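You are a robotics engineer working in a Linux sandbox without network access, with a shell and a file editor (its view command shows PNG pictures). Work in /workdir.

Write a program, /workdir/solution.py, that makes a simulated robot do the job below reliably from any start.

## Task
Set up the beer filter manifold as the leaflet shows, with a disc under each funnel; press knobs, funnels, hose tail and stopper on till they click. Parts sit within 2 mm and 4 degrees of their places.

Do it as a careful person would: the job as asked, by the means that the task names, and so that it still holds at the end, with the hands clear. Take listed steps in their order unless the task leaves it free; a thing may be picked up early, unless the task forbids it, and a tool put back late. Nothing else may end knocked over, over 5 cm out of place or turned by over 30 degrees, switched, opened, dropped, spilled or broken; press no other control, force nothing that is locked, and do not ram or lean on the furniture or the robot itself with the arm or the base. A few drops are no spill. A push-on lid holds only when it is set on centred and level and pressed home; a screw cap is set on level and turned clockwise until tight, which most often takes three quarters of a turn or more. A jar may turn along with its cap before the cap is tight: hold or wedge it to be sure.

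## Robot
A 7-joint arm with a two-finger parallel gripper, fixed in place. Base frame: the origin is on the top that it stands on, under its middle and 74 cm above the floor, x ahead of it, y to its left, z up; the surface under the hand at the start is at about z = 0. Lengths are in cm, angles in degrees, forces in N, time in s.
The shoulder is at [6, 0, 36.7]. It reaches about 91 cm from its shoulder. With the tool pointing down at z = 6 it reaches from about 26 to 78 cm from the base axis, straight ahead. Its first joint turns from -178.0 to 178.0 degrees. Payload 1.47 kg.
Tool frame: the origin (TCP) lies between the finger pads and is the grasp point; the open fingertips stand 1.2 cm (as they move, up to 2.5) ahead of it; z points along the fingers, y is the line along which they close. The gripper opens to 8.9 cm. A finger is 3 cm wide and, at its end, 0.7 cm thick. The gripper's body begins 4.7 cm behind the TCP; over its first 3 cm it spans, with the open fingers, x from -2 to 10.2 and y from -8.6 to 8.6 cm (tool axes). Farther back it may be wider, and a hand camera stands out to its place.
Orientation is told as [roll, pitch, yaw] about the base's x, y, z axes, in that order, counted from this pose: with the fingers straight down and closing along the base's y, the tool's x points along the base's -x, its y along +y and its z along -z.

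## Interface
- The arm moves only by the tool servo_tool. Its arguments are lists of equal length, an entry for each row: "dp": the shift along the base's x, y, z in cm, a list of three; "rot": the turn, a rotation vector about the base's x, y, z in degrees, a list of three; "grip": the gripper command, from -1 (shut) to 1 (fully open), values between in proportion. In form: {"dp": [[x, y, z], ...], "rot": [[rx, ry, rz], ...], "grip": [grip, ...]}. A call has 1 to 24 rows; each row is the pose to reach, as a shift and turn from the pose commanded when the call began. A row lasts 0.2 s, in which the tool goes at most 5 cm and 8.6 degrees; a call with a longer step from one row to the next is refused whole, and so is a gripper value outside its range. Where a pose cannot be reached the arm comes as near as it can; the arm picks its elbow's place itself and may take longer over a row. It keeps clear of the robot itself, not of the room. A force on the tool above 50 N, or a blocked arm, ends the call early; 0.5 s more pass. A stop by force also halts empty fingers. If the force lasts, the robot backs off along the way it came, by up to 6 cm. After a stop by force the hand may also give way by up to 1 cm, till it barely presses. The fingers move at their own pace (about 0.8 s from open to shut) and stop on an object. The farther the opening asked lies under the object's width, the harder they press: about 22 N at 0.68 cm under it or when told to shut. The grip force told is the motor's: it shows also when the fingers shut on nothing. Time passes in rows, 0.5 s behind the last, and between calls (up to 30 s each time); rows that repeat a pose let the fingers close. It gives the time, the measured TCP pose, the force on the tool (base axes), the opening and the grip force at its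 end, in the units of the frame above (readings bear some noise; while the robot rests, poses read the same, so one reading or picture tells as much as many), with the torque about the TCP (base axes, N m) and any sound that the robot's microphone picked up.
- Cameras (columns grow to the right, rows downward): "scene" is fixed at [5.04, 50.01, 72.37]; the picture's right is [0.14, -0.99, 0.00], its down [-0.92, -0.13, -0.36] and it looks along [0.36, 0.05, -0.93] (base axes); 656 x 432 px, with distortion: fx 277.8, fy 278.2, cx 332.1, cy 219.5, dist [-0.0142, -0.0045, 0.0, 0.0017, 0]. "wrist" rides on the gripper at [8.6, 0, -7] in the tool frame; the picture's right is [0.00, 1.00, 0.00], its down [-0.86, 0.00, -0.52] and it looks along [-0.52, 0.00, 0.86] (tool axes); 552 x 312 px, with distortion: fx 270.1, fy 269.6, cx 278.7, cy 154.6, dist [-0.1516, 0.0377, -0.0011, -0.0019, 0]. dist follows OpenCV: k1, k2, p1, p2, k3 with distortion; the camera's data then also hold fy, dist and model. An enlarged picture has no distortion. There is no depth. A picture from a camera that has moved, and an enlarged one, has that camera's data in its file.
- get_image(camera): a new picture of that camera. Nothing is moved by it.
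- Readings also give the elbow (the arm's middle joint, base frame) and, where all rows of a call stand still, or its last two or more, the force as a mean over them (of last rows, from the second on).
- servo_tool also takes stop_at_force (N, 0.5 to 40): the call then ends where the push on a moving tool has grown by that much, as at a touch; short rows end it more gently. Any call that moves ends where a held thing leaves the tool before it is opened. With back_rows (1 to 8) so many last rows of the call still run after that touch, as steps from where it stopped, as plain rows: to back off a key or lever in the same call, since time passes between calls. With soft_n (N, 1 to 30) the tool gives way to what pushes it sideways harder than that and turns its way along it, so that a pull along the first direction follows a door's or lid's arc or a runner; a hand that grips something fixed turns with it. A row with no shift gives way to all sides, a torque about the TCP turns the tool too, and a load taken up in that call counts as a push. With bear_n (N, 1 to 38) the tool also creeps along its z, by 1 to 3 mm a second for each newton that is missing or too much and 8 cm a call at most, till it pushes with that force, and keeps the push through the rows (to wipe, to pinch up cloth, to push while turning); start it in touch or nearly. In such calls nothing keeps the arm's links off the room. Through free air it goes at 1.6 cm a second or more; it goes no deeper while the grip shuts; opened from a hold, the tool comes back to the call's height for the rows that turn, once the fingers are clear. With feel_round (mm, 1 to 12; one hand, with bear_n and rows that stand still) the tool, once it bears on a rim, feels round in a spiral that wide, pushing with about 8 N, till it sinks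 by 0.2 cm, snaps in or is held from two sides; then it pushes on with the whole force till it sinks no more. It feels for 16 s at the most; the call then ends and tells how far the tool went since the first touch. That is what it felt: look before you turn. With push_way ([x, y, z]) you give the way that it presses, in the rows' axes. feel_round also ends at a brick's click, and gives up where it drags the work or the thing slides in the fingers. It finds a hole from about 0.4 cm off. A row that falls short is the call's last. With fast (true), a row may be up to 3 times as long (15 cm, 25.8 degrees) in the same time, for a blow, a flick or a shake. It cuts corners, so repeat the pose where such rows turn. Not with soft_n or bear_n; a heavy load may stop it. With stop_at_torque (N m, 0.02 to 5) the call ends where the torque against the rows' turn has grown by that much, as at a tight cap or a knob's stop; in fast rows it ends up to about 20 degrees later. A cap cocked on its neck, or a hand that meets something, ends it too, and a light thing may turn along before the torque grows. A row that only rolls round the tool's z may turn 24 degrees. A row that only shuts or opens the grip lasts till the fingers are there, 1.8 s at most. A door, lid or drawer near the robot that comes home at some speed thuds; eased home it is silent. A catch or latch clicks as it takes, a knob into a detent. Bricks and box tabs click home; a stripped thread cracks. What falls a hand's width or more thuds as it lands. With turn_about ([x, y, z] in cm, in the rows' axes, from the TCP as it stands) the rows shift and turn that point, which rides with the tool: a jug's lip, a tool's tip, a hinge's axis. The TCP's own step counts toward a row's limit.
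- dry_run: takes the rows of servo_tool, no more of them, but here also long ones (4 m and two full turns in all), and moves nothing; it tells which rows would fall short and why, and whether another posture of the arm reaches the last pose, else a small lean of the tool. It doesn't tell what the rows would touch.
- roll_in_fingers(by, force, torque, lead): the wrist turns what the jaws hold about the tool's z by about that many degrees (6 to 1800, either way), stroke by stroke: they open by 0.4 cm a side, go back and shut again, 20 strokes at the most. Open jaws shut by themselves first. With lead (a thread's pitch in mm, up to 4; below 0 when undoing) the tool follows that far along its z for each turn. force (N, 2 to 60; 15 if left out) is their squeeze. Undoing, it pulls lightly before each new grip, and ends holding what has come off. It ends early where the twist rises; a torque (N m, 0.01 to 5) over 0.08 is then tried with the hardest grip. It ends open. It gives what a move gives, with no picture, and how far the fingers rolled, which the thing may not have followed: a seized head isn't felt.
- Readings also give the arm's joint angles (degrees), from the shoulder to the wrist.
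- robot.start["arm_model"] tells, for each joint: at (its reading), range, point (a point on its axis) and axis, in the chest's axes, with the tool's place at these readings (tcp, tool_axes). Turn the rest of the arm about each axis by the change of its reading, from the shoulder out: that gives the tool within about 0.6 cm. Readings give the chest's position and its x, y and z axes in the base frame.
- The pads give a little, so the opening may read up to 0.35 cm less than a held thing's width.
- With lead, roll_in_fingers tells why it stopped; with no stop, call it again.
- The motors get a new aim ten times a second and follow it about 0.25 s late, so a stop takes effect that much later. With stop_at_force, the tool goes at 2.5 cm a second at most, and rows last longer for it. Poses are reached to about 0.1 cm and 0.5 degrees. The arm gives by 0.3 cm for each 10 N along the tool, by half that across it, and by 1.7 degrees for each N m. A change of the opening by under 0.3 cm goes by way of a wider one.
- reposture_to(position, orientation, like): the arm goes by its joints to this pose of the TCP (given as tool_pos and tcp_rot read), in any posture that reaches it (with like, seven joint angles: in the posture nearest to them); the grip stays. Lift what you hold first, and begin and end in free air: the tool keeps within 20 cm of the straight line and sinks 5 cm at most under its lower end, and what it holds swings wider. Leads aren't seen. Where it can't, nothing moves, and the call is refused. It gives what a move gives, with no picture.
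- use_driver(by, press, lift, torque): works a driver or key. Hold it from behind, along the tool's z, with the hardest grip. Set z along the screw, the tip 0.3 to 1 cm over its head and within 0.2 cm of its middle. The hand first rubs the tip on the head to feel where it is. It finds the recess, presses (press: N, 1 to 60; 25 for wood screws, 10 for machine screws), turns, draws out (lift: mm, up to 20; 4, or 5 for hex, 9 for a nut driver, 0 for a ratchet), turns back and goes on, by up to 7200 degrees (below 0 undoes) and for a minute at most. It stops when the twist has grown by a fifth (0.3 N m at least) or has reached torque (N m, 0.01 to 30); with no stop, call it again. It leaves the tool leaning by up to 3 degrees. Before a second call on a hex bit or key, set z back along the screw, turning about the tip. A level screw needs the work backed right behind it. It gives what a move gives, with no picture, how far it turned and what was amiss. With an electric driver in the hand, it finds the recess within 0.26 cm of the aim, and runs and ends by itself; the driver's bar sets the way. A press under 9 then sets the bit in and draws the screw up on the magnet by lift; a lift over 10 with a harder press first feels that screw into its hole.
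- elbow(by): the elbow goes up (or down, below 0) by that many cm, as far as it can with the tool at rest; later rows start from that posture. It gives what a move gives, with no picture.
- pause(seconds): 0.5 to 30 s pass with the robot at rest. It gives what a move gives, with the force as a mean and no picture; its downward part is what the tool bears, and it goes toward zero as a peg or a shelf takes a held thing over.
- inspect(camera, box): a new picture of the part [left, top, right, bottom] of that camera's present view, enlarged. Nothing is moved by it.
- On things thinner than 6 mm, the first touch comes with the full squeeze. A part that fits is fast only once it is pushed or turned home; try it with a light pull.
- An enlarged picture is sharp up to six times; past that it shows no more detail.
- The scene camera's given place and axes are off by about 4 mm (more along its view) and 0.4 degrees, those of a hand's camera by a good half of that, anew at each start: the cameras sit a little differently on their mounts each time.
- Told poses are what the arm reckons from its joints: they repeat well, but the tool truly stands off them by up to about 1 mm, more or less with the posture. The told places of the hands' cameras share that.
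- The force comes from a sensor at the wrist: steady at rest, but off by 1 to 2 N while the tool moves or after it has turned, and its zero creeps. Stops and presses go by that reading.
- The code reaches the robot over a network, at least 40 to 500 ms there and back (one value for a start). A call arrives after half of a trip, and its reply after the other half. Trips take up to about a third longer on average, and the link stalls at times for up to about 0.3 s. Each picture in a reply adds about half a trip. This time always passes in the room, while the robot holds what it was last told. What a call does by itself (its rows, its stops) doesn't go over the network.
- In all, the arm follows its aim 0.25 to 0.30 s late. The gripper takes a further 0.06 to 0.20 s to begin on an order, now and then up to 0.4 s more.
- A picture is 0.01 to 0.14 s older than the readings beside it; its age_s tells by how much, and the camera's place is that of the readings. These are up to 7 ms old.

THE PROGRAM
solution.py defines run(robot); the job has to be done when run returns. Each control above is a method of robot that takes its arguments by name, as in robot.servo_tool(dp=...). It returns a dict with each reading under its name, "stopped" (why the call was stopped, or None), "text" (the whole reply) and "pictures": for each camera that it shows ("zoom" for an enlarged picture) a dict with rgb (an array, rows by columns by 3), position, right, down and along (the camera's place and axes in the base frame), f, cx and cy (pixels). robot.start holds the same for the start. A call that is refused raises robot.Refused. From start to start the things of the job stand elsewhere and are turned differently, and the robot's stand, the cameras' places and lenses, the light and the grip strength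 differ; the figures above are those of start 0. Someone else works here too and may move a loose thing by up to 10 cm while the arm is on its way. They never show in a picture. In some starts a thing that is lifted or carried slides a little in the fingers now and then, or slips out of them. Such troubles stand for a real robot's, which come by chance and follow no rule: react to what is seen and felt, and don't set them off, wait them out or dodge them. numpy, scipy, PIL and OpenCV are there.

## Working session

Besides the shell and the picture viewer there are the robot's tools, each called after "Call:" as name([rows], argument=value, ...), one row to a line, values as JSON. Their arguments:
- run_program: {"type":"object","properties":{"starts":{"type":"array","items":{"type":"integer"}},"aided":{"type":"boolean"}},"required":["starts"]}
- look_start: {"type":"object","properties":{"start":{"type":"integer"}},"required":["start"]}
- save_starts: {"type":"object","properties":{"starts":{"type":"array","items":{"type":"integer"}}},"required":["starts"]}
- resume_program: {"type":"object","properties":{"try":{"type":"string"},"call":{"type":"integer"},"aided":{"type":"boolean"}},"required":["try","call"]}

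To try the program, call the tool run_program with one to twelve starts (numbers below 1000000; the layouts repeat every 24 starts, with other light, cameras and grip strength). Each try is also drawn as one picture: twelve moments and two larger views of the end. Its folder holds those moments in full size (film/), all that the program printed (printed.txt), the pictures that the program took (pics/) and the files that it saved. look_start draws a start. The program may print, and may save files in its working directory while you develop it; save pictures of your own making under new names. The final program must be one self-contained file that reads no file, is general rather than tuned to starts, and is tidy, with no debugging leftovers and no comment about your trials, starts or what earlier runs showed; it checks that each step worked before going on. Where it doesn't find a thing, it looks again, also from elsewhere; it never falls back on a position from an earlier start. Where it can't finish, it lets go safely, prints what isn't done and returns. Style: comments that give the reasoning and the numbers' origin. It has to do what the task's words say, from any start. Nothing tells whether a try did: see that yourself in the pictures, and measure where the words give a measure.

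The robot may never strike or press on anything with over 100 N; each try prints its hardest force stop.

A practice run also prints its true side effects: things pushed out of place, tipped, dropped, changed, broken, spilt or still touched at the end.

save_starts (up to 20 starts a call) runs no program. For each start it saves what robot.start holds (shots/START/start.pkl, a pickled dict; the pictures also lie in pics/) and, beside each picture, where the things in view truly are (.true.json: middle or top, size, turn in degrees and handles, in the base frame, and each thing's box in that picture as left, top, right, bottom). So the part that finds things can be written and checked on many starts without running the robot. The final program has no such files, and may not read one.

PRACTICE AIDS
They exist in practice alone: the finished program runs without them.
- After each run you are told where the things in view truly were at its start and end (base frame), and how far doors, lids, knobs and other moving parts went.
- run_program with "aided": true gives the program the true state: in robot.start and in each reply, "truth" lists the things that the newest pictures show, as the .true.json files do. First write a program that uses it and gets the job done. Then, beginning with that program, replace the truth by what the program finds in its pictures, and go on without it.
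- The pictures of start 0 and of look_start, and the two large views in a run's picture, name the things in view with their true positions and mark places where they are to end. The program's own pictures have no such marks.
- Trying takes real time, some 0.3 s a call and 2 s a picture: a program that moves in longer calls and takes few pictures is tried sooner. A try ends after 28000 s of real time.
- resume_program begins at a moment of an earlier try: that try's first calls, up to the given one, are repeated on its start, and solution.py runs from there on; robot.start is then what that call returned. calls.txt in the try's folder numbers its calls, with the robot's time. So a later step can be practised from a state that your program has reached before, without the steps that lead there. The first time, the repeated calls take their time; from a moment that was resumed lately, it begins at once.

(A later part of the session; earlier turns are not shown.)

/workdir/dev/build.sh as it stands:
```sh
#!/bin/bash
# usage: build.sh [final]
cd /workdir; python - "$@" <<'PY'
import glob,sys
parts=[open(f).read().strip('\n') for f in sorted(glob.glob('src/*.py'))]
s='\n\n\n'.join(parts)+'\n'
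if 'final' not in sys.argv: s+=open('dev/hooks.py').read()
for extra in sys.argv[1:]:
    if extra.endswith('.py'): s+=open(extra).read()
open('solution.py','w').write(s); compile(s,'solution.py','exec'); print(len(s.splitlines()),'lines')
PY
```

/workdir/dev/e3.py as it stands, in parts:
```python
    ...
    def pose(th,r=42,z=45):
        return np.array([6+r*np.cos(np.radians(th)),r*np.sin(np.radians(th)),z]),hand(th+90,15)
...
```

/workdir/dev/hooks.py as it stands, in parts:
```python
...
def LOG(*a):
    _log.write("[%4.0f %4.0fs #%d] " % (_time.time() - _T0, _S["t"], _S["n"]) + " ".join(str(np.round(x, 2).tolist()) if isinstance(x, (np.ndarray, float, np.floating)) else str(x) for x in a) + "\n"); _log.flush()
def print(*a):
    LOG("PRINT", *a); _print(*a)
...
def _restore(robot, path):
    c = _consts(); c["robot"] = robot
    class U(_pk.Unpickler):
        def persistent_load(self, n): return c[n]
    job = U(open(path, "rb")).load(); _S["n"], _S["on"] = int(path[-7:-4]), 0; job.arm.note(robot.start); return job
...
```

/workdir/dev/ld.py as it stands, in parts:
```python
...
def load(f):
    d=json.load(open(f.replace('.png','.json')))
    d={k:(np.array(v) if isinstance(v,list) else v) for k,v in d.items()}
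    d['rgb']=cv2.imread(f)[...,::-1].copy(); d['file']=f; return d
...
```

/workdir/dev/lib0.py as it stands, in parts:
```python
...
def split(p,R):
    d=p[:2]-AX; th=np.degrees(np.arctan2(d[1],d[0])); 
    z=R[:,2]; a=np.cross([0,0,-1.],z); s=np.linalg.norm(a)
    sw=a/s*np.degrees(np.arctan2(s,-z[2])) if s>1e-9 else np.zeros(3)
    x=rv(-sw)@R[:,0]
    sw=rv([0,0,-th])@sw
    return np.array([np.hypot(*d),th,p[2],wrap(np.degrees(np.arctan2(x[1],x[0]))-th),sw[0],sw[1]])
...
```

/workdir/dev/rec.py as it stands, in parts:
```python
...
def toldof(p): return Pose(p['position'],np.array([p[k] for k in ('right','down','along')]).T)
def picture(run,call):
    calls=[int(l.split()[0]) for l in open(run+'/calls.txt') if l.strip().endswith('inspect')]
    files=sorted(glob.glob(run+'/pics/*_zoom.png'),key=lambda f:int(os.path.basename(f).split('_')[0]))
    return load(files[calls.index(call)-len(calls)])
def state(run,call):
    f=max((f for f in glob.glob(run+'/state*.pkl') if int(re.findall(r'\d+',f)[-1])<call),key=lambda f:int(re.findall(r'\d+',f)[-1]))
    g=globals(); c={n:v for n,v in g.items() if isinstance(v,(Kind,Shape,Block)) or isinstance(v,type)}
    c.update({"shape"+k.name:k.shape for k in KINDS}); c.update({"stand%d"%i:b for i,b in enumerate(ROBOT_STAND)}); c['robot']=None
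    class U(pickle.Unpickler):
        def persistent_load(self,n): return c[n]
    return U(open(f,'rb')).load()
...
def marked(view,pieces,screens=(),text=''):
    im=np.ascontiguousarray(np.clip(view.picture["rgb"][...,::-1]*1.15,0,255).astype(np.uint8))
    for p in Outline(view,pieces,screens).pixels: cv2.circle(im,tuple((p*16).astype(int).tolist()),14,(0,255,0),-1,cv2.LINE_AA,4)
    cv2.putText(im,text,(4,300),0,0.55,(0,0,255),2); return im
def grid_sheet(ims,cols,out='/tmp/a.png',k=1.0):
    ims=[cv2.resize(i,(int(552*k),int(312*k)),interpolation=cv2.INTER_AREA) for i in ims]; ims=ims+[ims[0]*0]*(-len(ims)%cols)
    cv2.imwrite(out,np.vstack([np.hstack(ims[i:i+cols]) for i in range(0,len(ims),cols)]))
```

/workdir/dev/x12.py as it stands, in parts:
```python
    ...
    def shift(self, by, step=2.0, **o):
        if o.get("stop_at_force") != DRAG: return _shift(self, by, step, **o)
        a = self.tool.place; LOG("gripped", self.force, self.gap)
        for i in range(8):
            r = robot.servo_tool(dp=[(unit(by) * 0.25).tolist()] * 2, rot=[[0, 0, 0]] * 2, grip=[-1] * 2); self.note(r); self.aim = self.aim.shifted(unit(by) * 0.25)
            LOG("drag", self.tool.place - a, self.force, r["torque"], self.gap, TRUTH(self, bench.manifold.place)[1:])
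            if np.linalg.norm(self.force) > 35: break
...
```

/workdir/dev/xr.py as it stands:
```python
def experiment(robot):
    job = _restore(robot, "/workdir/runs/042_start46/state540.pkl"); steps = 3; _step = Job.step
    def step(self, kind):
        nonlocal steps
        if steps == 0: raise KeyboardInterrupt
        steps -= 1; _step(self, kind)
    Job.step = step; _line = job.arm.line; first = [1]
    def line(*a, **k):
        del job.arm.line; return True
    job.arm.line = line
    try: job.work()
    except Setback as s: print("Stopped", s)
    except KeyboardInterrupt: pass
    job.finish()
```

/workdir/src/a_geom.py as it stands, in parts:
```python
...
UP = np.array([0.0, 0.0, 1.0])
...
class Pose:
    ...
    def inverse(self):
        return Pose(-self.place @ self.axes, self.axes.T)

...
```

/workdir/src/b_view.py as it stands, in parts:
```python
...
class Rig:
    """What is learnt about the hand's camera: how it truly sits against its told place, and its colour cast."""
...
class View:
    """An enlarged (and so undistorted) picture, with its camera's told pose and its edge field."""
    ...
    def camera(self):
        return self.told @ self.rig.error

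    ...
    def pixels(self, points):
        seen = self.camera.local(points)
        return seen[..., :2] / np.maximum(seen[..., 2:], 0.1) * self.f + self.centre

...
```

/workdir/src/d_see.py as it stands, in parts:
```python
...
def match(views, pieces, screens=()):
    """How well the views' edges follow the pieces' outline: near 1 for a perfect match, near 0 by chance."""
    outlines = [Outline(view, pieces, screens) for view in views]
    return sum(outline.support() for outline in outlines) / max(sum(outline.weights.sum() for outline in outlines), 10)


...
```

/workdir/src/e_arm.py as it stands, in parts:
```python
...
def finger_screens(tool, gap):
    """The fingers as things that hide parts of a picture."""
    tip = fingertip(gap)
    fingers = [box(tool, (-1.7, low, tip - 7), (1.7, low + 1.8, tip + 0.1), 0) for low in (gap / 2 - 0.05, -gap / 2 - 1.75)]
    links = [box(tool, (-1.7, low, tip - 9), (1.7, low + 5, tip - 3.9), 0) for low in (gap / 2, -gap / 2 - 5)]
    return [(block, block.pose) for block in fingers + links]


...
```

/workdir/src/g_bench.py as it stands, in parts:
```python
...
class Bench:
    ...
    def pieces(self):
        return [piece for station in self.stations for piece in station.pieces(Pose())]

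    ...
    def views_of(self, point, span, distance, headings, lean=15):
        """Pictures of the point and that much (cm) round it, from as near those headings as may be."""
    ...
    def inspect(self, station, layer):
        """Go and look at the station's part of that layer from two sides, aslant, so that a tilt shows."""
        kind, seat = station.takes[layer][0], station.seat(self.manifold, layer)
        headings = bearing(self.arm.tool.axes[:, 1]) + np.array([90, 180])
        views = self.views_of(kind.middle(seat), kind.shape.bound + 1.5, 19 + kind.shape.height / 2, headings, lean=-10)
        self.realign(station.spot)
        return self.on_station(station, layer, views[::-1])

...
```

View /tmp/a.png

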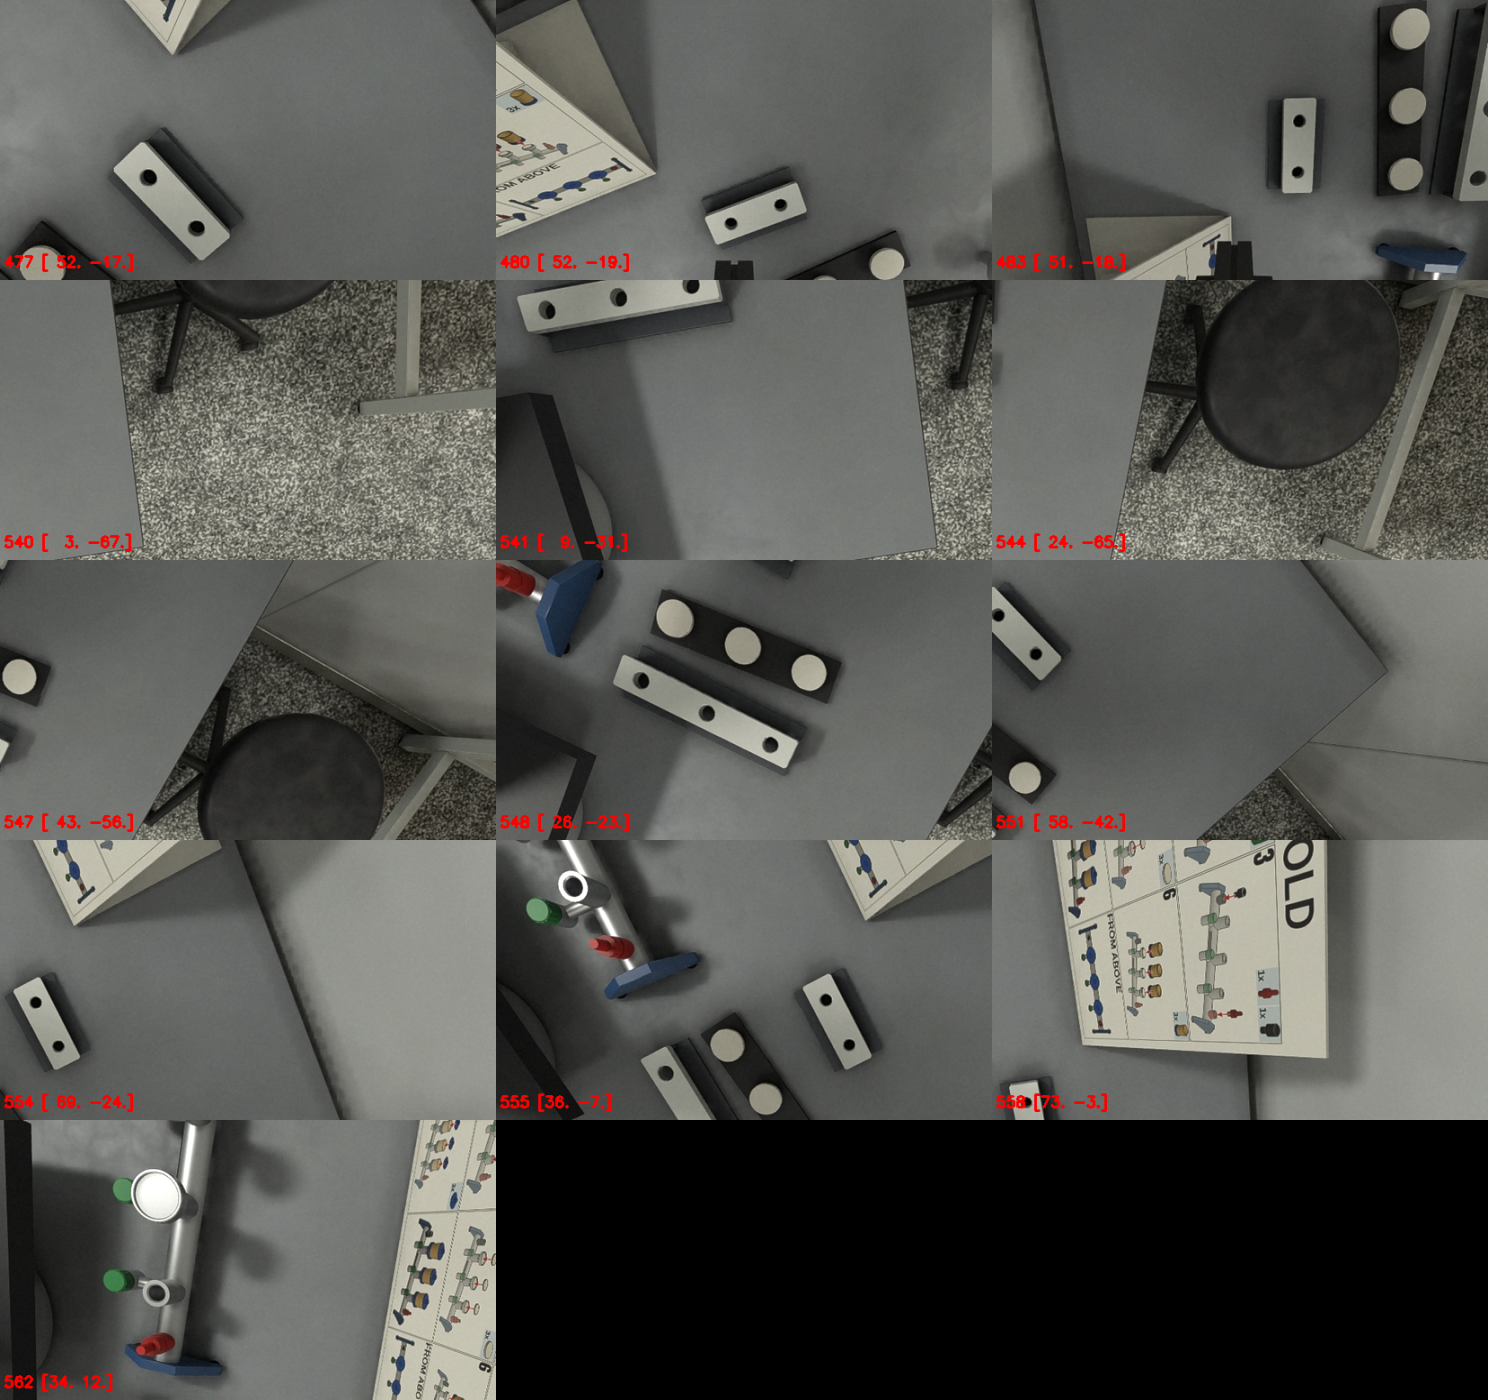

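```bash
cd /workdir && ls runs/055_start107/film; sed -n 450,458p runs/055_start107/calls.txt; cat dev/res.sh; cat > /tmp/x.py <<'EOF'

def experiment(robot):
    for i in range(6):
        r = robot.get_image(camera="scene")
        LOG(r.get("t"), [(t["name"], t["centre"], t.get("tilt")) for t in r["truth"] if "head" in t["name"]])
        r = robot.get_image(camera="wrist")
        LOG(r.get("t"), [(t["name"], t["centre"], t.get("tilt")) for t in r["truth"] if "head" in t["name"]])
        if i == 0: robot.inspect(camera="scene", box=[380, 60, 560, 180])
        robot.pause(seconds=0.5)
    robot.inspect(camera="scene", box=[380, 60, 560, 180])
EOF
dev/build.sh /tmp/x.py
```

```text
00_0s.png
01_43s.png
02_104s.png
03_169s.png
04_276s.png
05_437s.png
06_619s.png
07_825s.png
08_1022s.png
09_1310s.png
10_1689s.png
11_2043s.png
450 806.8 s inspect
451 807.4 s dry_run
452 810.1 s servo_tool
453 811.9 s servo_tool
454 815.0 s servo_tool
455 819.7 s servo_tool
456 821.4 s servo_tool
457 823.8 s reposture_to
458 825.3 s reposture_to
#!/bin/bash
# usage: res.sh runs/NNN_startK/stateNNN.pkl [steps]  -> builds a solution that goes on from that state
cat > /workdir/dev/xr.py <<PY
def experiment(robot):
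    job = _restore(robot, "/workdir/$1"); steps = ${2:-999}; _step = Job.step
    def step(self, kind):
        nonlocal steps
        if steps == 0: raise KeyboardInterrupt
        steps -= 1; _step(self, kind)
    Job.step = step; _line = job.arm.line; first = [1]
    def line(*a, **k):
        del job.arm.line; return True
    job.arm.line = line
    try: job.work()
    except Setback as s: print("Stopped", s)
    except KeyboardInterrupt: pass
    job.finish()
PY
/workdir/dev/build.sh dev/xr.py
2137 lines
```

Call:
resume_program(try="055_start107", call=455, aided=true)

```text
start 107: the program ran to its end; ended at 830 s after 21 calls; force stops 0; side effects: none; picture: runs/056_start107/film.png
truly, at the start (base frame, cm): filter manifold middle [28.1, 16.4, 4.1], turned -95.0 degrees; filter head middle [43.4, -36.5, 2.7], turned -1.0 degrees; sintered disc middle [30.8, -13.4, 2.1], turned -84.0 degrees; funnel lid middle [23.5, 50.2, 1.4], turned 5.0 degrees; filter head middle [27.7, -41.6, 2.7], turned -141.0 degrees; sintered disc middle [31.6, -21.4, 2.1], turned -84.0 degrees; funnel lid middle [2.0, 24.4, 1.4], turned 130.0 degrees; filter head middle [14.3, -33.9, 2.7], turned 14.0 degrees; sintered disc middle [32.4, -29.3, 2.1], turned -84.0 degrees; funnel lid middle [14.7, 43.2, 1.4], turned 129.0 degrees; filter funnel middle [33.2, 48.7, 3.4], turned -33.0 degrees; valve knob middle [45.8, 53.6, 1.0], turned -128.0 degrees; filter funnel middle [4.3, 55.7, 3.4], turned -110.0 degrees; valve knob middle [44.7, 34.9, 1.0], turned 156.0 degrees; filter funnel middle [23.9, 60.4, 3.4], turned 66.0 degrees; valve knob middle [0.3, 43.5, 1.0], turned -107.0 degrees
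truly, at the end (base frame, cm): filter manifold middle [28.1, 16.3, 4.1], turned -95.0 degrees; sintered disc middle [30.8, -13.4, 2.1], turned -84.0 degrees; funnel lid middle [23.5, 50.2, 1.4], turned 5.0 degrees; filter head middle [27.7, -41.6, 2.7], turned -141.0 degrees; sintered disc middle [31.6, -21.4, 2.1], turned -84.0 degrees; funnel lid middle [2.0, 24.4, 1.4], turned 130.0 degrees; filter head middle [29.1, 25.8, 8.3], turned 92.0 degrees; sintered disc middle [32.4, -29.3, 2.1], turned -84.0 degrees; funnel lid middle [14.7, 43.2, 1.4], turned 129.0 degrees; filter funnel middle [33.2, 48.7, 3.4], turned -33.0 degrees; valve knob middle [22.2, 7.3, 5.8], turned -83.0 degrees; filter funnel middle [4.3, 55.7, 3.4], turned -110.0 degrees; valve knob middle [23.9, 26.2, 5.8], turned -108.0 degrees; filter funnel middle [23.9, 60.4, 3.4], turned 66.0 degrees; valve knob middle [23.1, 16.8, 5.8], turned -147.0 degrees; hose tail middle [26.9, 0.9, 7.5], turned 173.0 degrees
```

```bash
cd /workdir && cat runs/056_start107/log.txt | cut -c1-250; ls runs/056_start107/pics | head -40; python - <<'EOF'
import cv2,glob,numpy as np
fs=sorted(glob.glob('/workdir/runs/056_start107/pics/*_wrist.png'))[:4]+sorted(glob.glob('/workdir/runs/056_start107/pics/*_zoom.png'))[-2:]
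print(fs)
ims=[cv2.resize(cv2.imread(f),(552,330)) for f in fs]
cv2.imwrite('/tmp/a.png',np.vstack([np.hstack(ims[i:i+2]) for i in range(0,6,2)]))
EOF
```

```text
[ 354    0s #0] None [('filter head', [27.7, -41.6, 2.7], 0), ('filter head', [29.1, 25.8, 8.3], 0)]
[ 354    0s #0] None [('filter head', [27.7, -41.6, 2.7], 0), ('filter head', [29.1, 25.8, 8.3], 0)]
[ 356    0s #0] None [('filter head', [27.7, -41.6, 2.7], 0), ('filter head', [29.1, 25.8, 8.3], 0)]
[ 356    0s #0] None [('filter head', [27.7, -41.6, 2.7], 0), ('filter head', [29.1, 25.8, 8.3], 0)]
[ 357    0s #0] None [('filter head', [27.7, -41.6, 2.7], 0), ('filter head', [29.1, 25.8, 8.3], 0)]
[ 358    0s #0] None [('filter head', [27.7, -41.6, 2.7], 0), ('filter head', [29.1, 25.8, 8.3], 0)]
[ 359    0s #0] None [('filter head', [27.7, -41.6, 2.7], 0), ('filter head', [29.1, 25.8, 8.3], 0)]
[ 359    0s #0] None [('filter head', [27.7, -41.6, 2.7], 0), ('filter head', [29.1, 25.8, 8.3], 0)]
[ 360    0s #0] None [('filter head', [27.7, -41.6, 2.7], 0), ('filter head', [29.1, 25.8, 8.3], 0)]
[ 361    0s #0] None [('filter head', [27.7, -41.6, 2.7], 0), ('filter head', [29.1, 25.8, 8.3], 0)]
[ 362    0s #0] None [('filter head', [27.7, -41.6, 2.7], 0), ('filter head', [29.1, 25.8, 8.3], 0)]
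[ 362    0s #0] None [('filter head', [27.7, -41.6, 2.7], 0), ('filter head', [29.1, 25.8, 8.3], 0)]
[ 363    0s #0] END
507_wrist.json
507_wrist.png
508_scene.json
508_scene.png
509_wrist.json
509_wrist.png
510_zoom.json
510_zoom.png
512_scene.json
512_scene.png
513_wrist.json
513_wrist.png
515_scene.json
515_scene.png
516_wrist.json
516_wrist.png
518_scene.json
518_scene.png
519_wrist.json
519_wrist.png
521_scene.json
521_scene.png
522_wrist.json
522_wrist.png
524_scene.json
524_scene.png
525_wrist.json
525_wrist.png
527_zoom.json
527_zoom.png
['/workdir/runs/056_start107/pics/507_wrist.png', '/workdir/runs/056_start107/pics/509_wrist.png', '/workdir/runs/056_start107/pics/513_wrist.png', '/workdir/runs/056_start107/pics/516_wrist.png', '/workdir/runs/056_start107/pics/510_zoom.png', '/workdir/runs/056_start107/pics/527_zoom.png']
```

View /tmp/a.png

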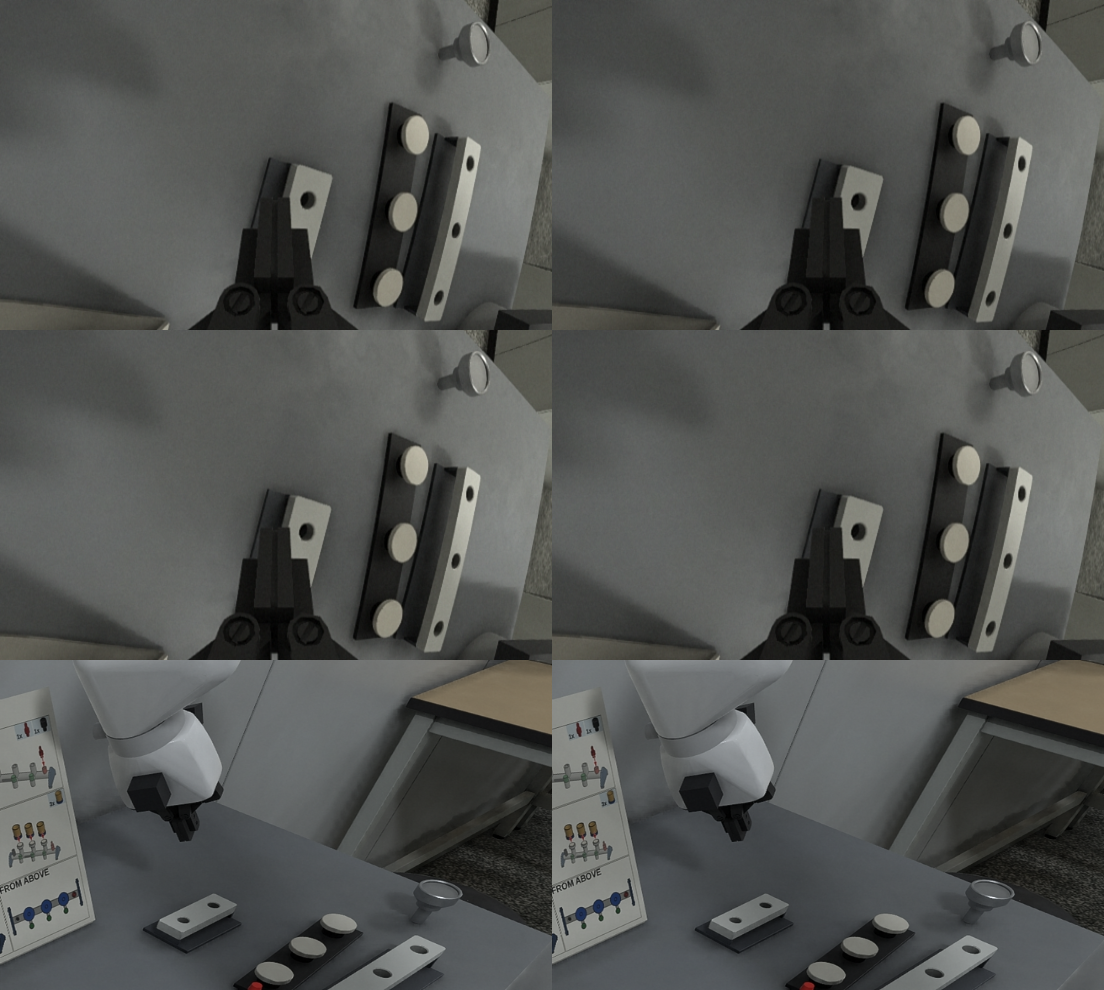

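```bash
cd /workdir && cat > /tmp/x.py <<'EOF'

def experiment(robot):
    job = _restore(robot, "/workdir/runs/055_start107/state455.pkl"); arm, bench = job.arm, job.bench
    arm.load = None; arm.aim = arm.tool; arm.shift(8 * UP)
    LOG([(b.pose.place, b.half) for b in bench.fixtures[:4]], bench.table.pose.place)
    for point, heading, lean in (((68, -4, 1), -110, -35), ((68, 4, 1), -100, -45), ((68, 30, 1), 110, -35)):
        try:
            bench.views_of(np.array(point, float), 14, 30, [heading], lean=lean)
            r = robot.get_image(camera="wrist")
            LOG(arm.tool.place, arm.camera().place, arm.camera().axes[:, 2], [(t["name"], t["centre"], t.get("tilt")) for t in r["truth"] if "head" in t["name"]])
        except Setback as s: LOG(s)
EOF
ls runs/055_start107/state4*; dev/build.sh /tmp/x.py
```

```text
runs/055_start107/state403.pkl
runs/055_start107/state433.pkl
runs/055_start107/state456.pkl
runs/055_start107/state464.pkl
2138 lines
```

```bash
cd /workdir && sed -i 's/state455/state456/' /tmp/x.py && dev/build.sh /tmp/x.py
```

```text
2138 lines
```

Call:
resume_program(try="055_start107", call=456, aided=true)

```text
start 107: the program ran to its end; ended at 845 s after 20 calls; force stops 0; side effects: mf head0 is still touched; picture: runs/057_start107/film.png
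truly, at the start (base frame, cm): filter manifold middle [28.1, 16.4, 4.1], turned -95.0 degrees; filter head middle [43.4, -36.5, 2.7], turned -1.0 degrees; sintered disc middle [30.8, -13.4, 2.1], turned -84.0 degrees; funnel lid middle [23.5, 50.2, 1.4], turned 5.0 degrees; filter head middle [27.7, -41.6, 2.7], turned -141.0 degrees; sintered disc middle [31.6, -21.4, 2.1], turned -84.0 degrees; funnel lid middle [2.0, 24.4, 1.4], turned 130.0 degrees; filter head middle [14.3, -33.9, 2.7], turned 14.0 degrees; sintered disc middle [32.4, -29.3, 2.1], turned -84.0 degrees; funnel lid middle [14.7, 43.2, 1.4], turned 129.0 degrees; filter funnel middle [33.2, 48.7, 3.4], turned -33.0 degrees; valve knob middle [45.8, 53.6, 1.0], turned -128.0 degrees; filter funnel middle [4.3, 55.7, 3.4], turned -110.0 degrees; valve knob middle [44.7, 34.9, 1.0], turned 156.0 degrees; filter funnel middle [23.9, 60.4, 3.4], turned 66.0 degrees; valve knob middle [0.3, 43.5, 1.0], turned -107.0 degrees
truly, at the end (base frame, cm): filter manifold middle [28.1, 16.3, 4.1], turned -95.0 degrees; filter head middle [55.3, 44.8, 19.2], turned 7.0 degrees; sintered disc middle [30.8, -13.4, 2.1], turned -84.0 degrees; funnel lid middle [23.5, 50.2, 1.4], turned 5.0 degrees; filter head middle [27.7, -41.6, 2.7], turned -141.0 degrees; sintered disc middle [31.6, -21.4, 2.1], turned -84.0 degrees; funnel lid middle [2.0, 24.4, 1.4], turned 130.0 degrees; filter head middle [29.1, 25.8, 8.3], turned 92.0 degrees; sintered disc middle [32.4, -29.3, 2.1], turned -84.0 degrees; funnel lid middle [14.7, 43.2, 1.4], turned 129.0 degrees; filter funnel middle [33.2, 48.7, 3.4], turned -33.0 degrees; valve knob middle [22.2, 7.3, 5.8], turned -83.0 degrees; filter funnel middle [4.3, 55.7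, 3.4], turned -110.0 degrees; valve knob middle [23.9, 26.2, 5.8], turned -108.0 degrees; filter funnel middle [23.9, 60.4, 3.4], turned 66.0 degrees; valve knob middle [23.1, 16.8, 5.8], turned -147.0 degrees
```

```bash
cd /workdir && cat runs/057_start107/log.txt | cut -c1-400; python - <<'EOF'
import cv2,glob,numpy as np
fs=sorted(glob.glob('/workdir/runs/057_start107/film/*.png'))
print(fs, cv2.imread(fs[0]).shape)
ims=[cv2.imread(f) for f in fs[-2:]]+[cv2.resize(cv2.imread(f),(656,432)) for f in sorted(glob.glob('/workdir/runs/057_start107/pics/*_wrist.png'))[-2:]]
ims=[cv2.resize(i,(656,432)) for i in ims]
cv2.imwrite('/tmp/a.png',np.vstack([np.hstack(ims[i:i+2]) for i in range(0,4,2)]))
EOF
```

```text
[   8  825s #457] [(array([62.6704351 , 12.8       , 14.78637923]), array([17.75, 21.1 ,  1.  ])), (array([69.3, 12.8,  7.5]), array([ 7.5, 21.1,  7.5])), (array([66.3, 12.8,  2.5]), array([10.5, 21.1,  2.5])), (array([ 82.8,  12.8, 100. ]), array([ 10., 200., 100.]))] [30.8, 12.8, 0.0]
[  13  830s #461] [63.41, -17.0, 17.62] [59.59, -27.06, 18.13] [0.31, 0.86, -0.4] [('filter head', [63.7, -16.0, 14.6], 10), ('filter head', [27.7, -41.6, 2.7], 0), ('filter head', [29.1, 25.8, 8.3], 0)]
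[  16  834s #464] [56.3, -16.65, 18.32] [50.85, -25.84, 17.03] [0.48, 0.84, -0.24] [('filter head', [57.0, -15.3, 15.6], 20), ('filter head', [27.7, -41.6, 2.7], 0), ('filter head', [29.1, 25.8, 8.3], 0)]
[  25  844s #472] [54.75, 45.51, 22.23] [47.94, 53.83, 22.8] [0.59, -0.7, -0.4] [('filter head', [55.3, 44.8, 19.2], 10), ('filter head', [27.7, -41.6, 2.7], 0), ('filter head', [29.1, 25.8, 8.3], 0)]
[  25  844s #472] END
['/workdir/runs/057_start107/film/00_815s.png', '/workdir/runs/057_start107/film/01_815s.png', '/workdir/runs/057_start107/film/02_815s.png', '/workdir/runs/057_start107/film/03_815s.png', '/workdir/runs/057_start107/film/04_815s.png', '/workdir/runs/057_start107/film/05_815s.png', '/workdir/runs/057_start107/film/06_845s.png', '/workdir/runs/057_start107/film/07_845s.png', '/workdir/runs/057_start107/film/08_845s.png', '/workdir/runs/057_start107/film/09_845s.png', '/workdir/runs/057_start107/film/10_845s.png', '/workdir/runs/057_start107/film/11_845s.png'] (400, 640, 3)
```

View /tmp/a.png

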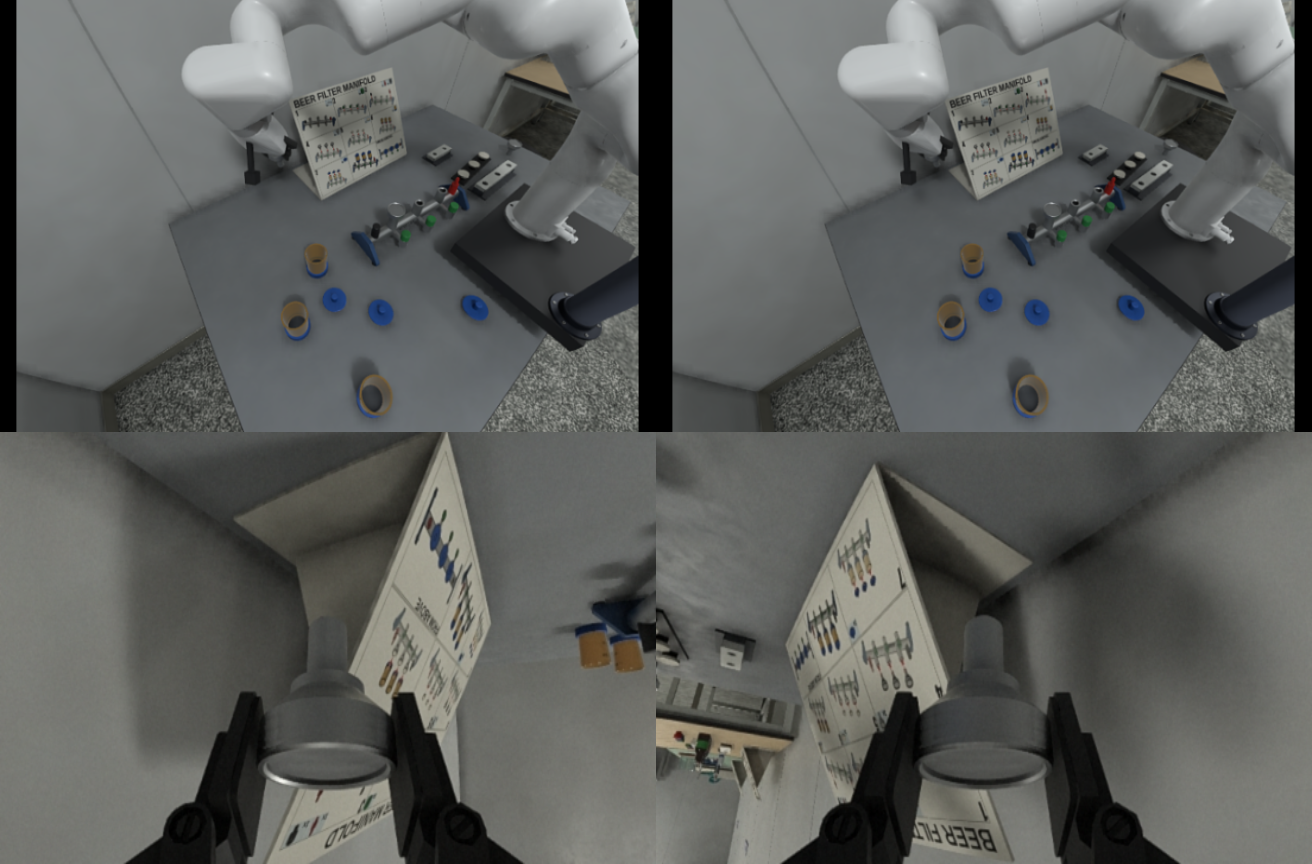

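```bash
cd /workdir && sed -i 's/    arm.load = None; arm.aim = arm.tool;/    LOG("gap", arm.gap); arm.load = None; arm.aim = arm.tool;/' /tmp/x.py && dev/build.sh /tmp/x.py
```

```text
2138 lines
```

Call:
resume_program(try="055_start107", call=455, aided=true)

```text
start 107: the program ran to its end; ended at 838 s after 14 calls; force stops 0; side effects: none; picture: runs/058_start107/film.png
truly, at the start (base frame, cm): filter manifold middle [28.1, 16.4, 4.1], turned -95.0 degrees; filter head middle [43.4, -36.5, 2.7], turned -1.0 degrees; sintered disc middle [30.8, -13.4, 2.1], turned -84.0 degrees; funnel lid middle [23.5, 50.2, 1.4], turned 5.0 degrees; filter head middle [27.7, -41.6, 2.7], turned -141.0 degrees; sintered disc middle [31.6, -21.4, 2.1], turned -84.0 degrees; funnel lid middle [2.0, 24.4, 1.4], turned 130.0 degrees; filter head middle [14.3, -33.9, 2.7], turned 14.0 degrees; sintered disc middle [32.4, -29.3, 2.1], turned -84.0 degrees; funnel lid middle [14.7, 43.2, 1.4], turned 129.0 degrees; filter funnel middle [33.2, 48.7, 3.4], turned -33.0 degrees; valve knob middle [45.8, 53.6, 1.0], turned -128.0 degrees; filter funnel middle [4.3, 55.7, 3.4], turned -110.0 degrees; valve knob middle [44.7, 34.9, 1.0], turned 156.0 degrees; filter funnel middle [23.9, 60.4, 3.4], turned 66.0 degrees; valve knob middle [0.3, 43.5, 1.0], turned -107.0 degrees
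truly, at the end (base frame, cm): filter manifold middle [28.1, 16.3, 4.1], turned -95.0 degrees; filter head middle [35.7, 24.9, 2.7], turned 148.0 degrees; sintered disc middle [30.8, -13.4, 2.1], turned -84.0 degrees; funnel lid middle [23.5, 50.2, 1.4], turned 5.0 degrees; filter head middle [27.7, -41.6, 2.7], turned -141.0 degrees; sintered disc middle [31.6, -21.4, 2.1], turned -84.0 degrees; funnel lid middle [2.0, 24.4, 1.4], turned 130.0 degrees; filter head middle [29.1, 25.8, 8.3], turned 92.0 degrees; sintered disc middle [32.4, -29.3, 2.1], turned -84.0 degrees; funnel lid middle [14.7, 43.2, 1.4], turned 129.0 degrees; filter funnel middle [33.2, 48.7, 3.4], turned -33.0 degrees; valve knob middle [22.2, 7.3, 5.8], turned -83.0 degrees; filter funnel middle [4.3, 55.7, 3.4], turned -110.0 degrees; valve knob middle [23.9, 26.2, 5.8], turned -108.0 degrees; filter funnel middle [23.9, 60.4, 3.4], turned 66.0 degrees; valve knob middle [23.1, 16.8, 5.8], turned -147.0 degrees
```

```bash
cd /workdir && cat runs/058_start107/log.txt | cut -c1-300; grep -n "heard" runs/055_start107/log.txt | cut -c1-200; python - <<'EOF'
import cv2,glob,numpy as np
fs=sorted(glob.glob('/workdir/runs/058_start107/pics/*_wrist.png'))
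ims=[cv2.imread(f) for f in fs[-3:]]+[cv2.imread(sorted(glob.glob('/workdir/runs/058_start107/film/*.png'))[-1])]
ims=[cv2.resize(i,(656,400)) for i in ims]
cv2.imwrite('/tmp/a.png',np.vstack([np.hstack(ims[i:i+2]) for i in range(0,4,2)]))
EOF
```

```text
[   5  822s #456] gap 4.68
[   7  823s #457] [(array([62.6704351 , 12.8       , 14.78637923]), array([17.75, 21.1 ,  1.  ])), (array([69.3, 12.8,  7.5]), array([ 7.5, 21.1,  7.5])), (array([66.3, 12.8,  2.5]), array([10.5, 21.1,  2.5])), (array([ 82.8,  12.8, 100. ]), array([ 10., 200., 100.]))] [30.8, 12.8, 0.0]
[  12  829s #461] [63.38, -16.99, 17.64] [59.55, -27.04, 18.17] [0.32, 0.86, -0.4] [('filter head', [63.7, -16.0, 14.7], 10), ('filter head', [27.7, -41.6, 2.7], 0), ('filter head', [29.1, 25.8, 8.3], 0)]
[  15  832s #464] [56.3, -16.59, 18.38] [50.82, -25.77, 17.11] [0.48, 0.84, -0.24] [('filter head', [57.0, -15.3, 15.6], 20), ('filter head', [27.7, -41.6, 2.7], 0), ('filter head', [29.1, 25.8, 8.3], 0)]
[  19  838s #467]     ['heard: thud']
[  19  838s #467]     STOPPED the held thing left the tool; the commanded pose is now the measured one [43.4, 16.18, 17.69] [-1.1, -0.2, -1.2] 0.0
[  19  838s #467] the arm was stopped on its way
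[  19  838s #467] END
```

View /tmp/a.png

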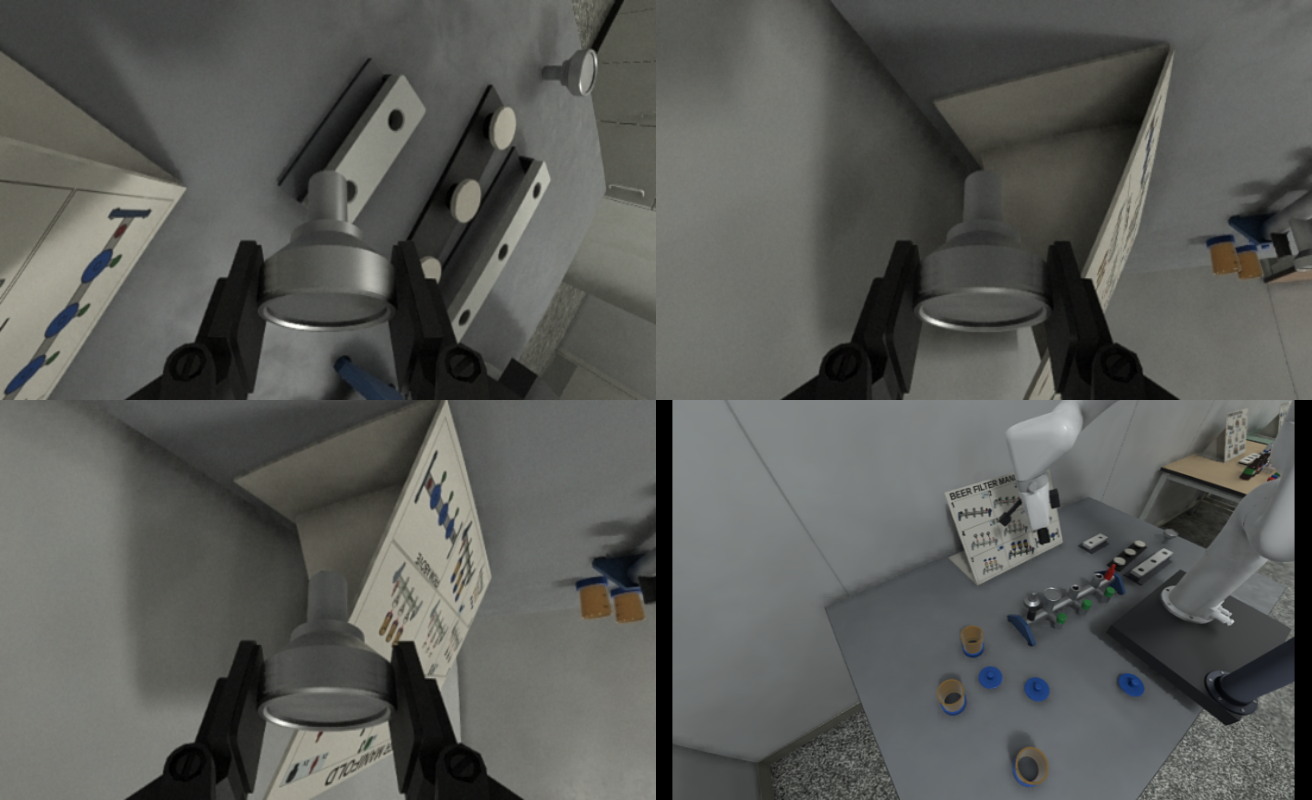

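```bash
cd /workdir && cat > /tmp/v.py <<'EOF'
exec(open('/workdir/dev/rec.py').read())
fs=sorted(glob.glob('runs/058_start107/pics/*_zoom.png'))[-2:]+sorted(glob.glob('runs/057_start107/pics/*_zoom.png'))[-1:]
ims=[]
for f in fs:
    p=load(f); v=View(p,toldof(p),Rig()); im=np.ascontiguousarray(np.clip(p['rgb'][...,::-1]*1.9,0,255).astype(np.uint8)); im=cv2.resize(im,None,fx=1.3,fy=1.3)
    for x in (53,58,63,68,73):
        for y in (-8.3,-3,2,7,12.8,18,23,28,33.9):
            q=v.pixels(np.array([x,y,0.]))*1.3; cv2.circle(im,tuple(q.astype(int).tolist()),2,(0,0,255) if y in(-8.3,12.8,33.9) else (0,255,0),-1)
    ims.append(cv2.rotate(im,cv2.ROTATE_180))
p=picture('runs/055_start107',480); im=np.clip(p['rgb'][...,::-1]*1.9,0,255).astype(np.uint8); ims.append(cv2.resize(im,None,fx=1.3,fy=1.3))
cv2.imwrite('/tmp/a.png',np.vstack([np.hstack(ims[:2]),np.hstack(ims[2:])]))
EOF
python /tmp/v.py
```

```text
(no output)
```

View /tmp/a.png

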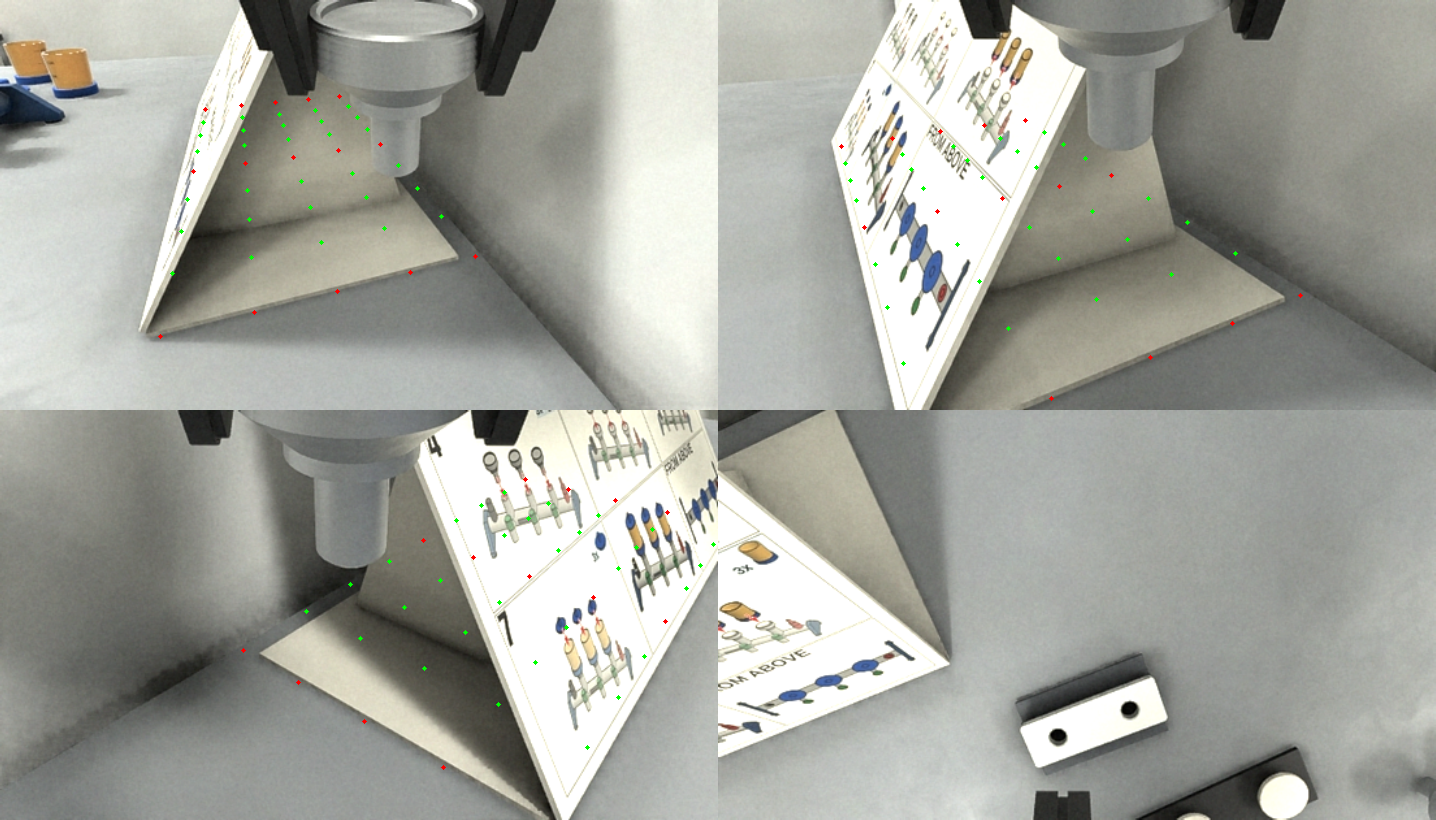

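```bash
cd /workdir && cat > /tmp/v.py <<'EOF'
exec(open('/workdir/dev/rec.py').read())
run='runs/055_start102'; job=state(run,80); b=job.bench
calls=[int(l.split()[0]) for l in open(run+'/calls.txt') if l.strip().endswith('inspect')]
ims=[]
for c in [c for c in calls if c<=75][20:]:
    p=picture(run,c); told=toldof(p); v=View(p,told,job.arm.rig,finger_screens(told@job.arm.mount.inverse(),8.88)); pcs=[(s,b.manifold@o) for s,o in b.pieces()]
    ims.append(marked(v,pcs,text='%d %.2f'%(c,match([v],pcs))))
print(len(ims)); grid_sheet(ims,2,k=1.3)
EOF
python /tmp/v.py; for r in runs/05[2-5]_start*; do echo $r $(grep -m1 "manifold \[" $r/log.txt | cut -c20-120) $(grep "unmoved" $r/log.txt | awk '{print $6=="True"||$6=="False"?$7:$6}' | sort -n | awk '{a[NR]=$1} END{print "unmoved min/med", a[1], a[int(NR/2)]}') feels $(grep -c FEEL $r/log.txt); done
```

```text
6
runs/052_start36 manifold [30.15, 11.91, -0.0] -91.44 rig [-0.05, 0.14, -0.04] [0.16, 0.14, 0.28] racks 7 unmoved min/med 0.66 0.74 feels 1
runs/052_start37 manifold [31.68, 17.0, 0.0] -90.28 rig [-0.13, 0.21, 0.1] [0.24, 0.24, -0.04] racks 7 unmoved min/med 0.61 0.72 feels 0
runs/052_start38 manifold [32.2, 16.85, -0.0] -91.25 rig [-0.26, -0.02, -0.12] [-0.34, 0.23, 0.08] racks 7 unmoved min/med 0.55 0.71 feels 0
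runs/052_start39 manifold [30.39, 11.38, 0.0] -92.25 rig [-0.02, -0.07, -0.0] [-0.11, 0.24, 0.07] racks 7 unmoved min/med 0.66 0.75 feels 0
runs/052_start43 manifold [26.45, 14.57, 0.0] -86.73 rig [0.16, -0.08, 0.42] [-0.28, -0.01, 0.14] racks 7 unmoved min/med 0.64 0.71 feels 0
runs/052_start44 manifold [30.14, 14.01, -0.0] -86.45 rig [0.08, -0.14, -0.13] [-0.12, -0.07, 0.01] racks 7 unmoved min/med 0.64 0.72 feels 1
runs/053_start45 manifold [28.3, 13.24, 0.0] -79.5 rig [-0.15, -0.07, 0.06] [0.17, -0.11, -0.07] racks 7 unmoved min/med 0.62 0.74 feels 1
runs/053_start47 manifold [26.93, 13.22, 0.0] -73.94 rig [-0.18, 0.0, 0.35] [0.03, 0.03, 0.07] racks 7 unmoved min/med 0.53 0.68 feels 2
runs/053_start64 manifold [31.3, 1.78, -0.0] -90.87 rig [0.1, 0.17, -0.66] [-0.03, 0.04, 0.12] racks 7 unmoved min/med 0.56 0.67 feels 1
runs/053_start65 manifold [31.89, 8.0, -0.0] -93.54 rig [-0.16, 0.11, -0.01] [0.31, -0.06, 0.16] racks 7 unmoved min/med 0.6 0.73 feels 0
runs/053_start66 manifold [25.1, 10.05, -0.0] -90.38 rig [-0.07, 0.2, -0.65] [-0.14, -0.15, -0.13] racks 7 unmoved min/med 0.45 0.67 feels 0
runs/053_start70 manifold [22.55, 21.27, 0.0] -103.56 rig [-0.15, -0.36, 0.22] [-0.18, 0.01, 0.06] racks 7 unmoved min/med 0.62 0.75 feels 0
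runs/054_start100 manifold [29.17, 12.05, 0.0] -84.25 rig [-0.03, -0.23, 0.25] [0.08, 0.03, 0.04] racks 7 unmoved min/med 0.68 0.76 feels 1
runs/054_start101 manifold [32.86, 2.72, 0.0] -87.03 rig [-0.23, -0.13, 0.46] [-0.06, -0.42, -0.2] racks 7 unmoved min/med 0.69 0.74 feels 0
runs/054_start96 manifold [28.18, 20.89, 0.0] 90.16 rig [-0.0, -0.24, 0.01] [0.21, 0.16, 0.0] racks 7 unmoved min/med 0.46 0.72 feels 1
runs/054_start97 manifold [30.32, 12.23, 0.0] -88.6 rig [-0.28, 0.17, 0.2] [0.13, 0.15, 0.23] racks 7 unmoved min/med 0.67 0.75 feels 0
runs/054_start98 manifold [29.72, 14.87, -0.0] -78.46 rig [0.08, 0.1, -0.28] [-0.11, -0.09, 0.17] racks 7 unmoved min/med 0.64 0.74 feels 1
runs/054_start99 manifold [31.52, -17.01, -0.0] -89.98 rig [0.01, 0.26, -0.1] [0.21, 0.2, 0.02] racks 7 unmoved min/med 0.49 0.67 feels 1
runs/055_start102 manifold [27.9, 7.04, -0.0] -86.99 rig [-0.41, -0.15, -0.25] [-0.25, 0.49, 0.21] racks 7 unmoved min/med 0.17 0.58 feels 6
runs/055_start103 manifold [25.12, 18.56, 0.0] -95.78 rig [0.09, 0.3, 0.21] [0.17, -0.15, -0.14] racks 7 unmoved min/med 0.59 0.71 feels 1
runs/055_start104 manifold [43.59, 1.64, 0.0] 90.15 rig [0.05, -0.17, 0.41] [0.23, 0.06, -0.08] racks 7 unmoved min/med 0.53 0.68 feels 10
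runs/055_start105 manifold [28.85, 16.92, 0.0] -86.71 rig [0.02, -0.13, 0.37] [-0.09, -0.03, 0.22] racks 7 unmoved min/med 0.62 0.72 feels 0
runs/055_start106 manifold [31.86, 2.43, 0.0] -90.78 rig [-0.05, 0.06, 0.16] [0.22, -0.01, -0.3] racks 7 unmoved min/med 0.65 0.74 feels 1
runs/055_start107 manifold [28.36, 16.37, 0.0] -95.11 rig [0.24, -0.1, 0.44] [-0.03, 0.04, -0.14] racks 7 unmoved min/med 0.74 0.76 feels 1
```

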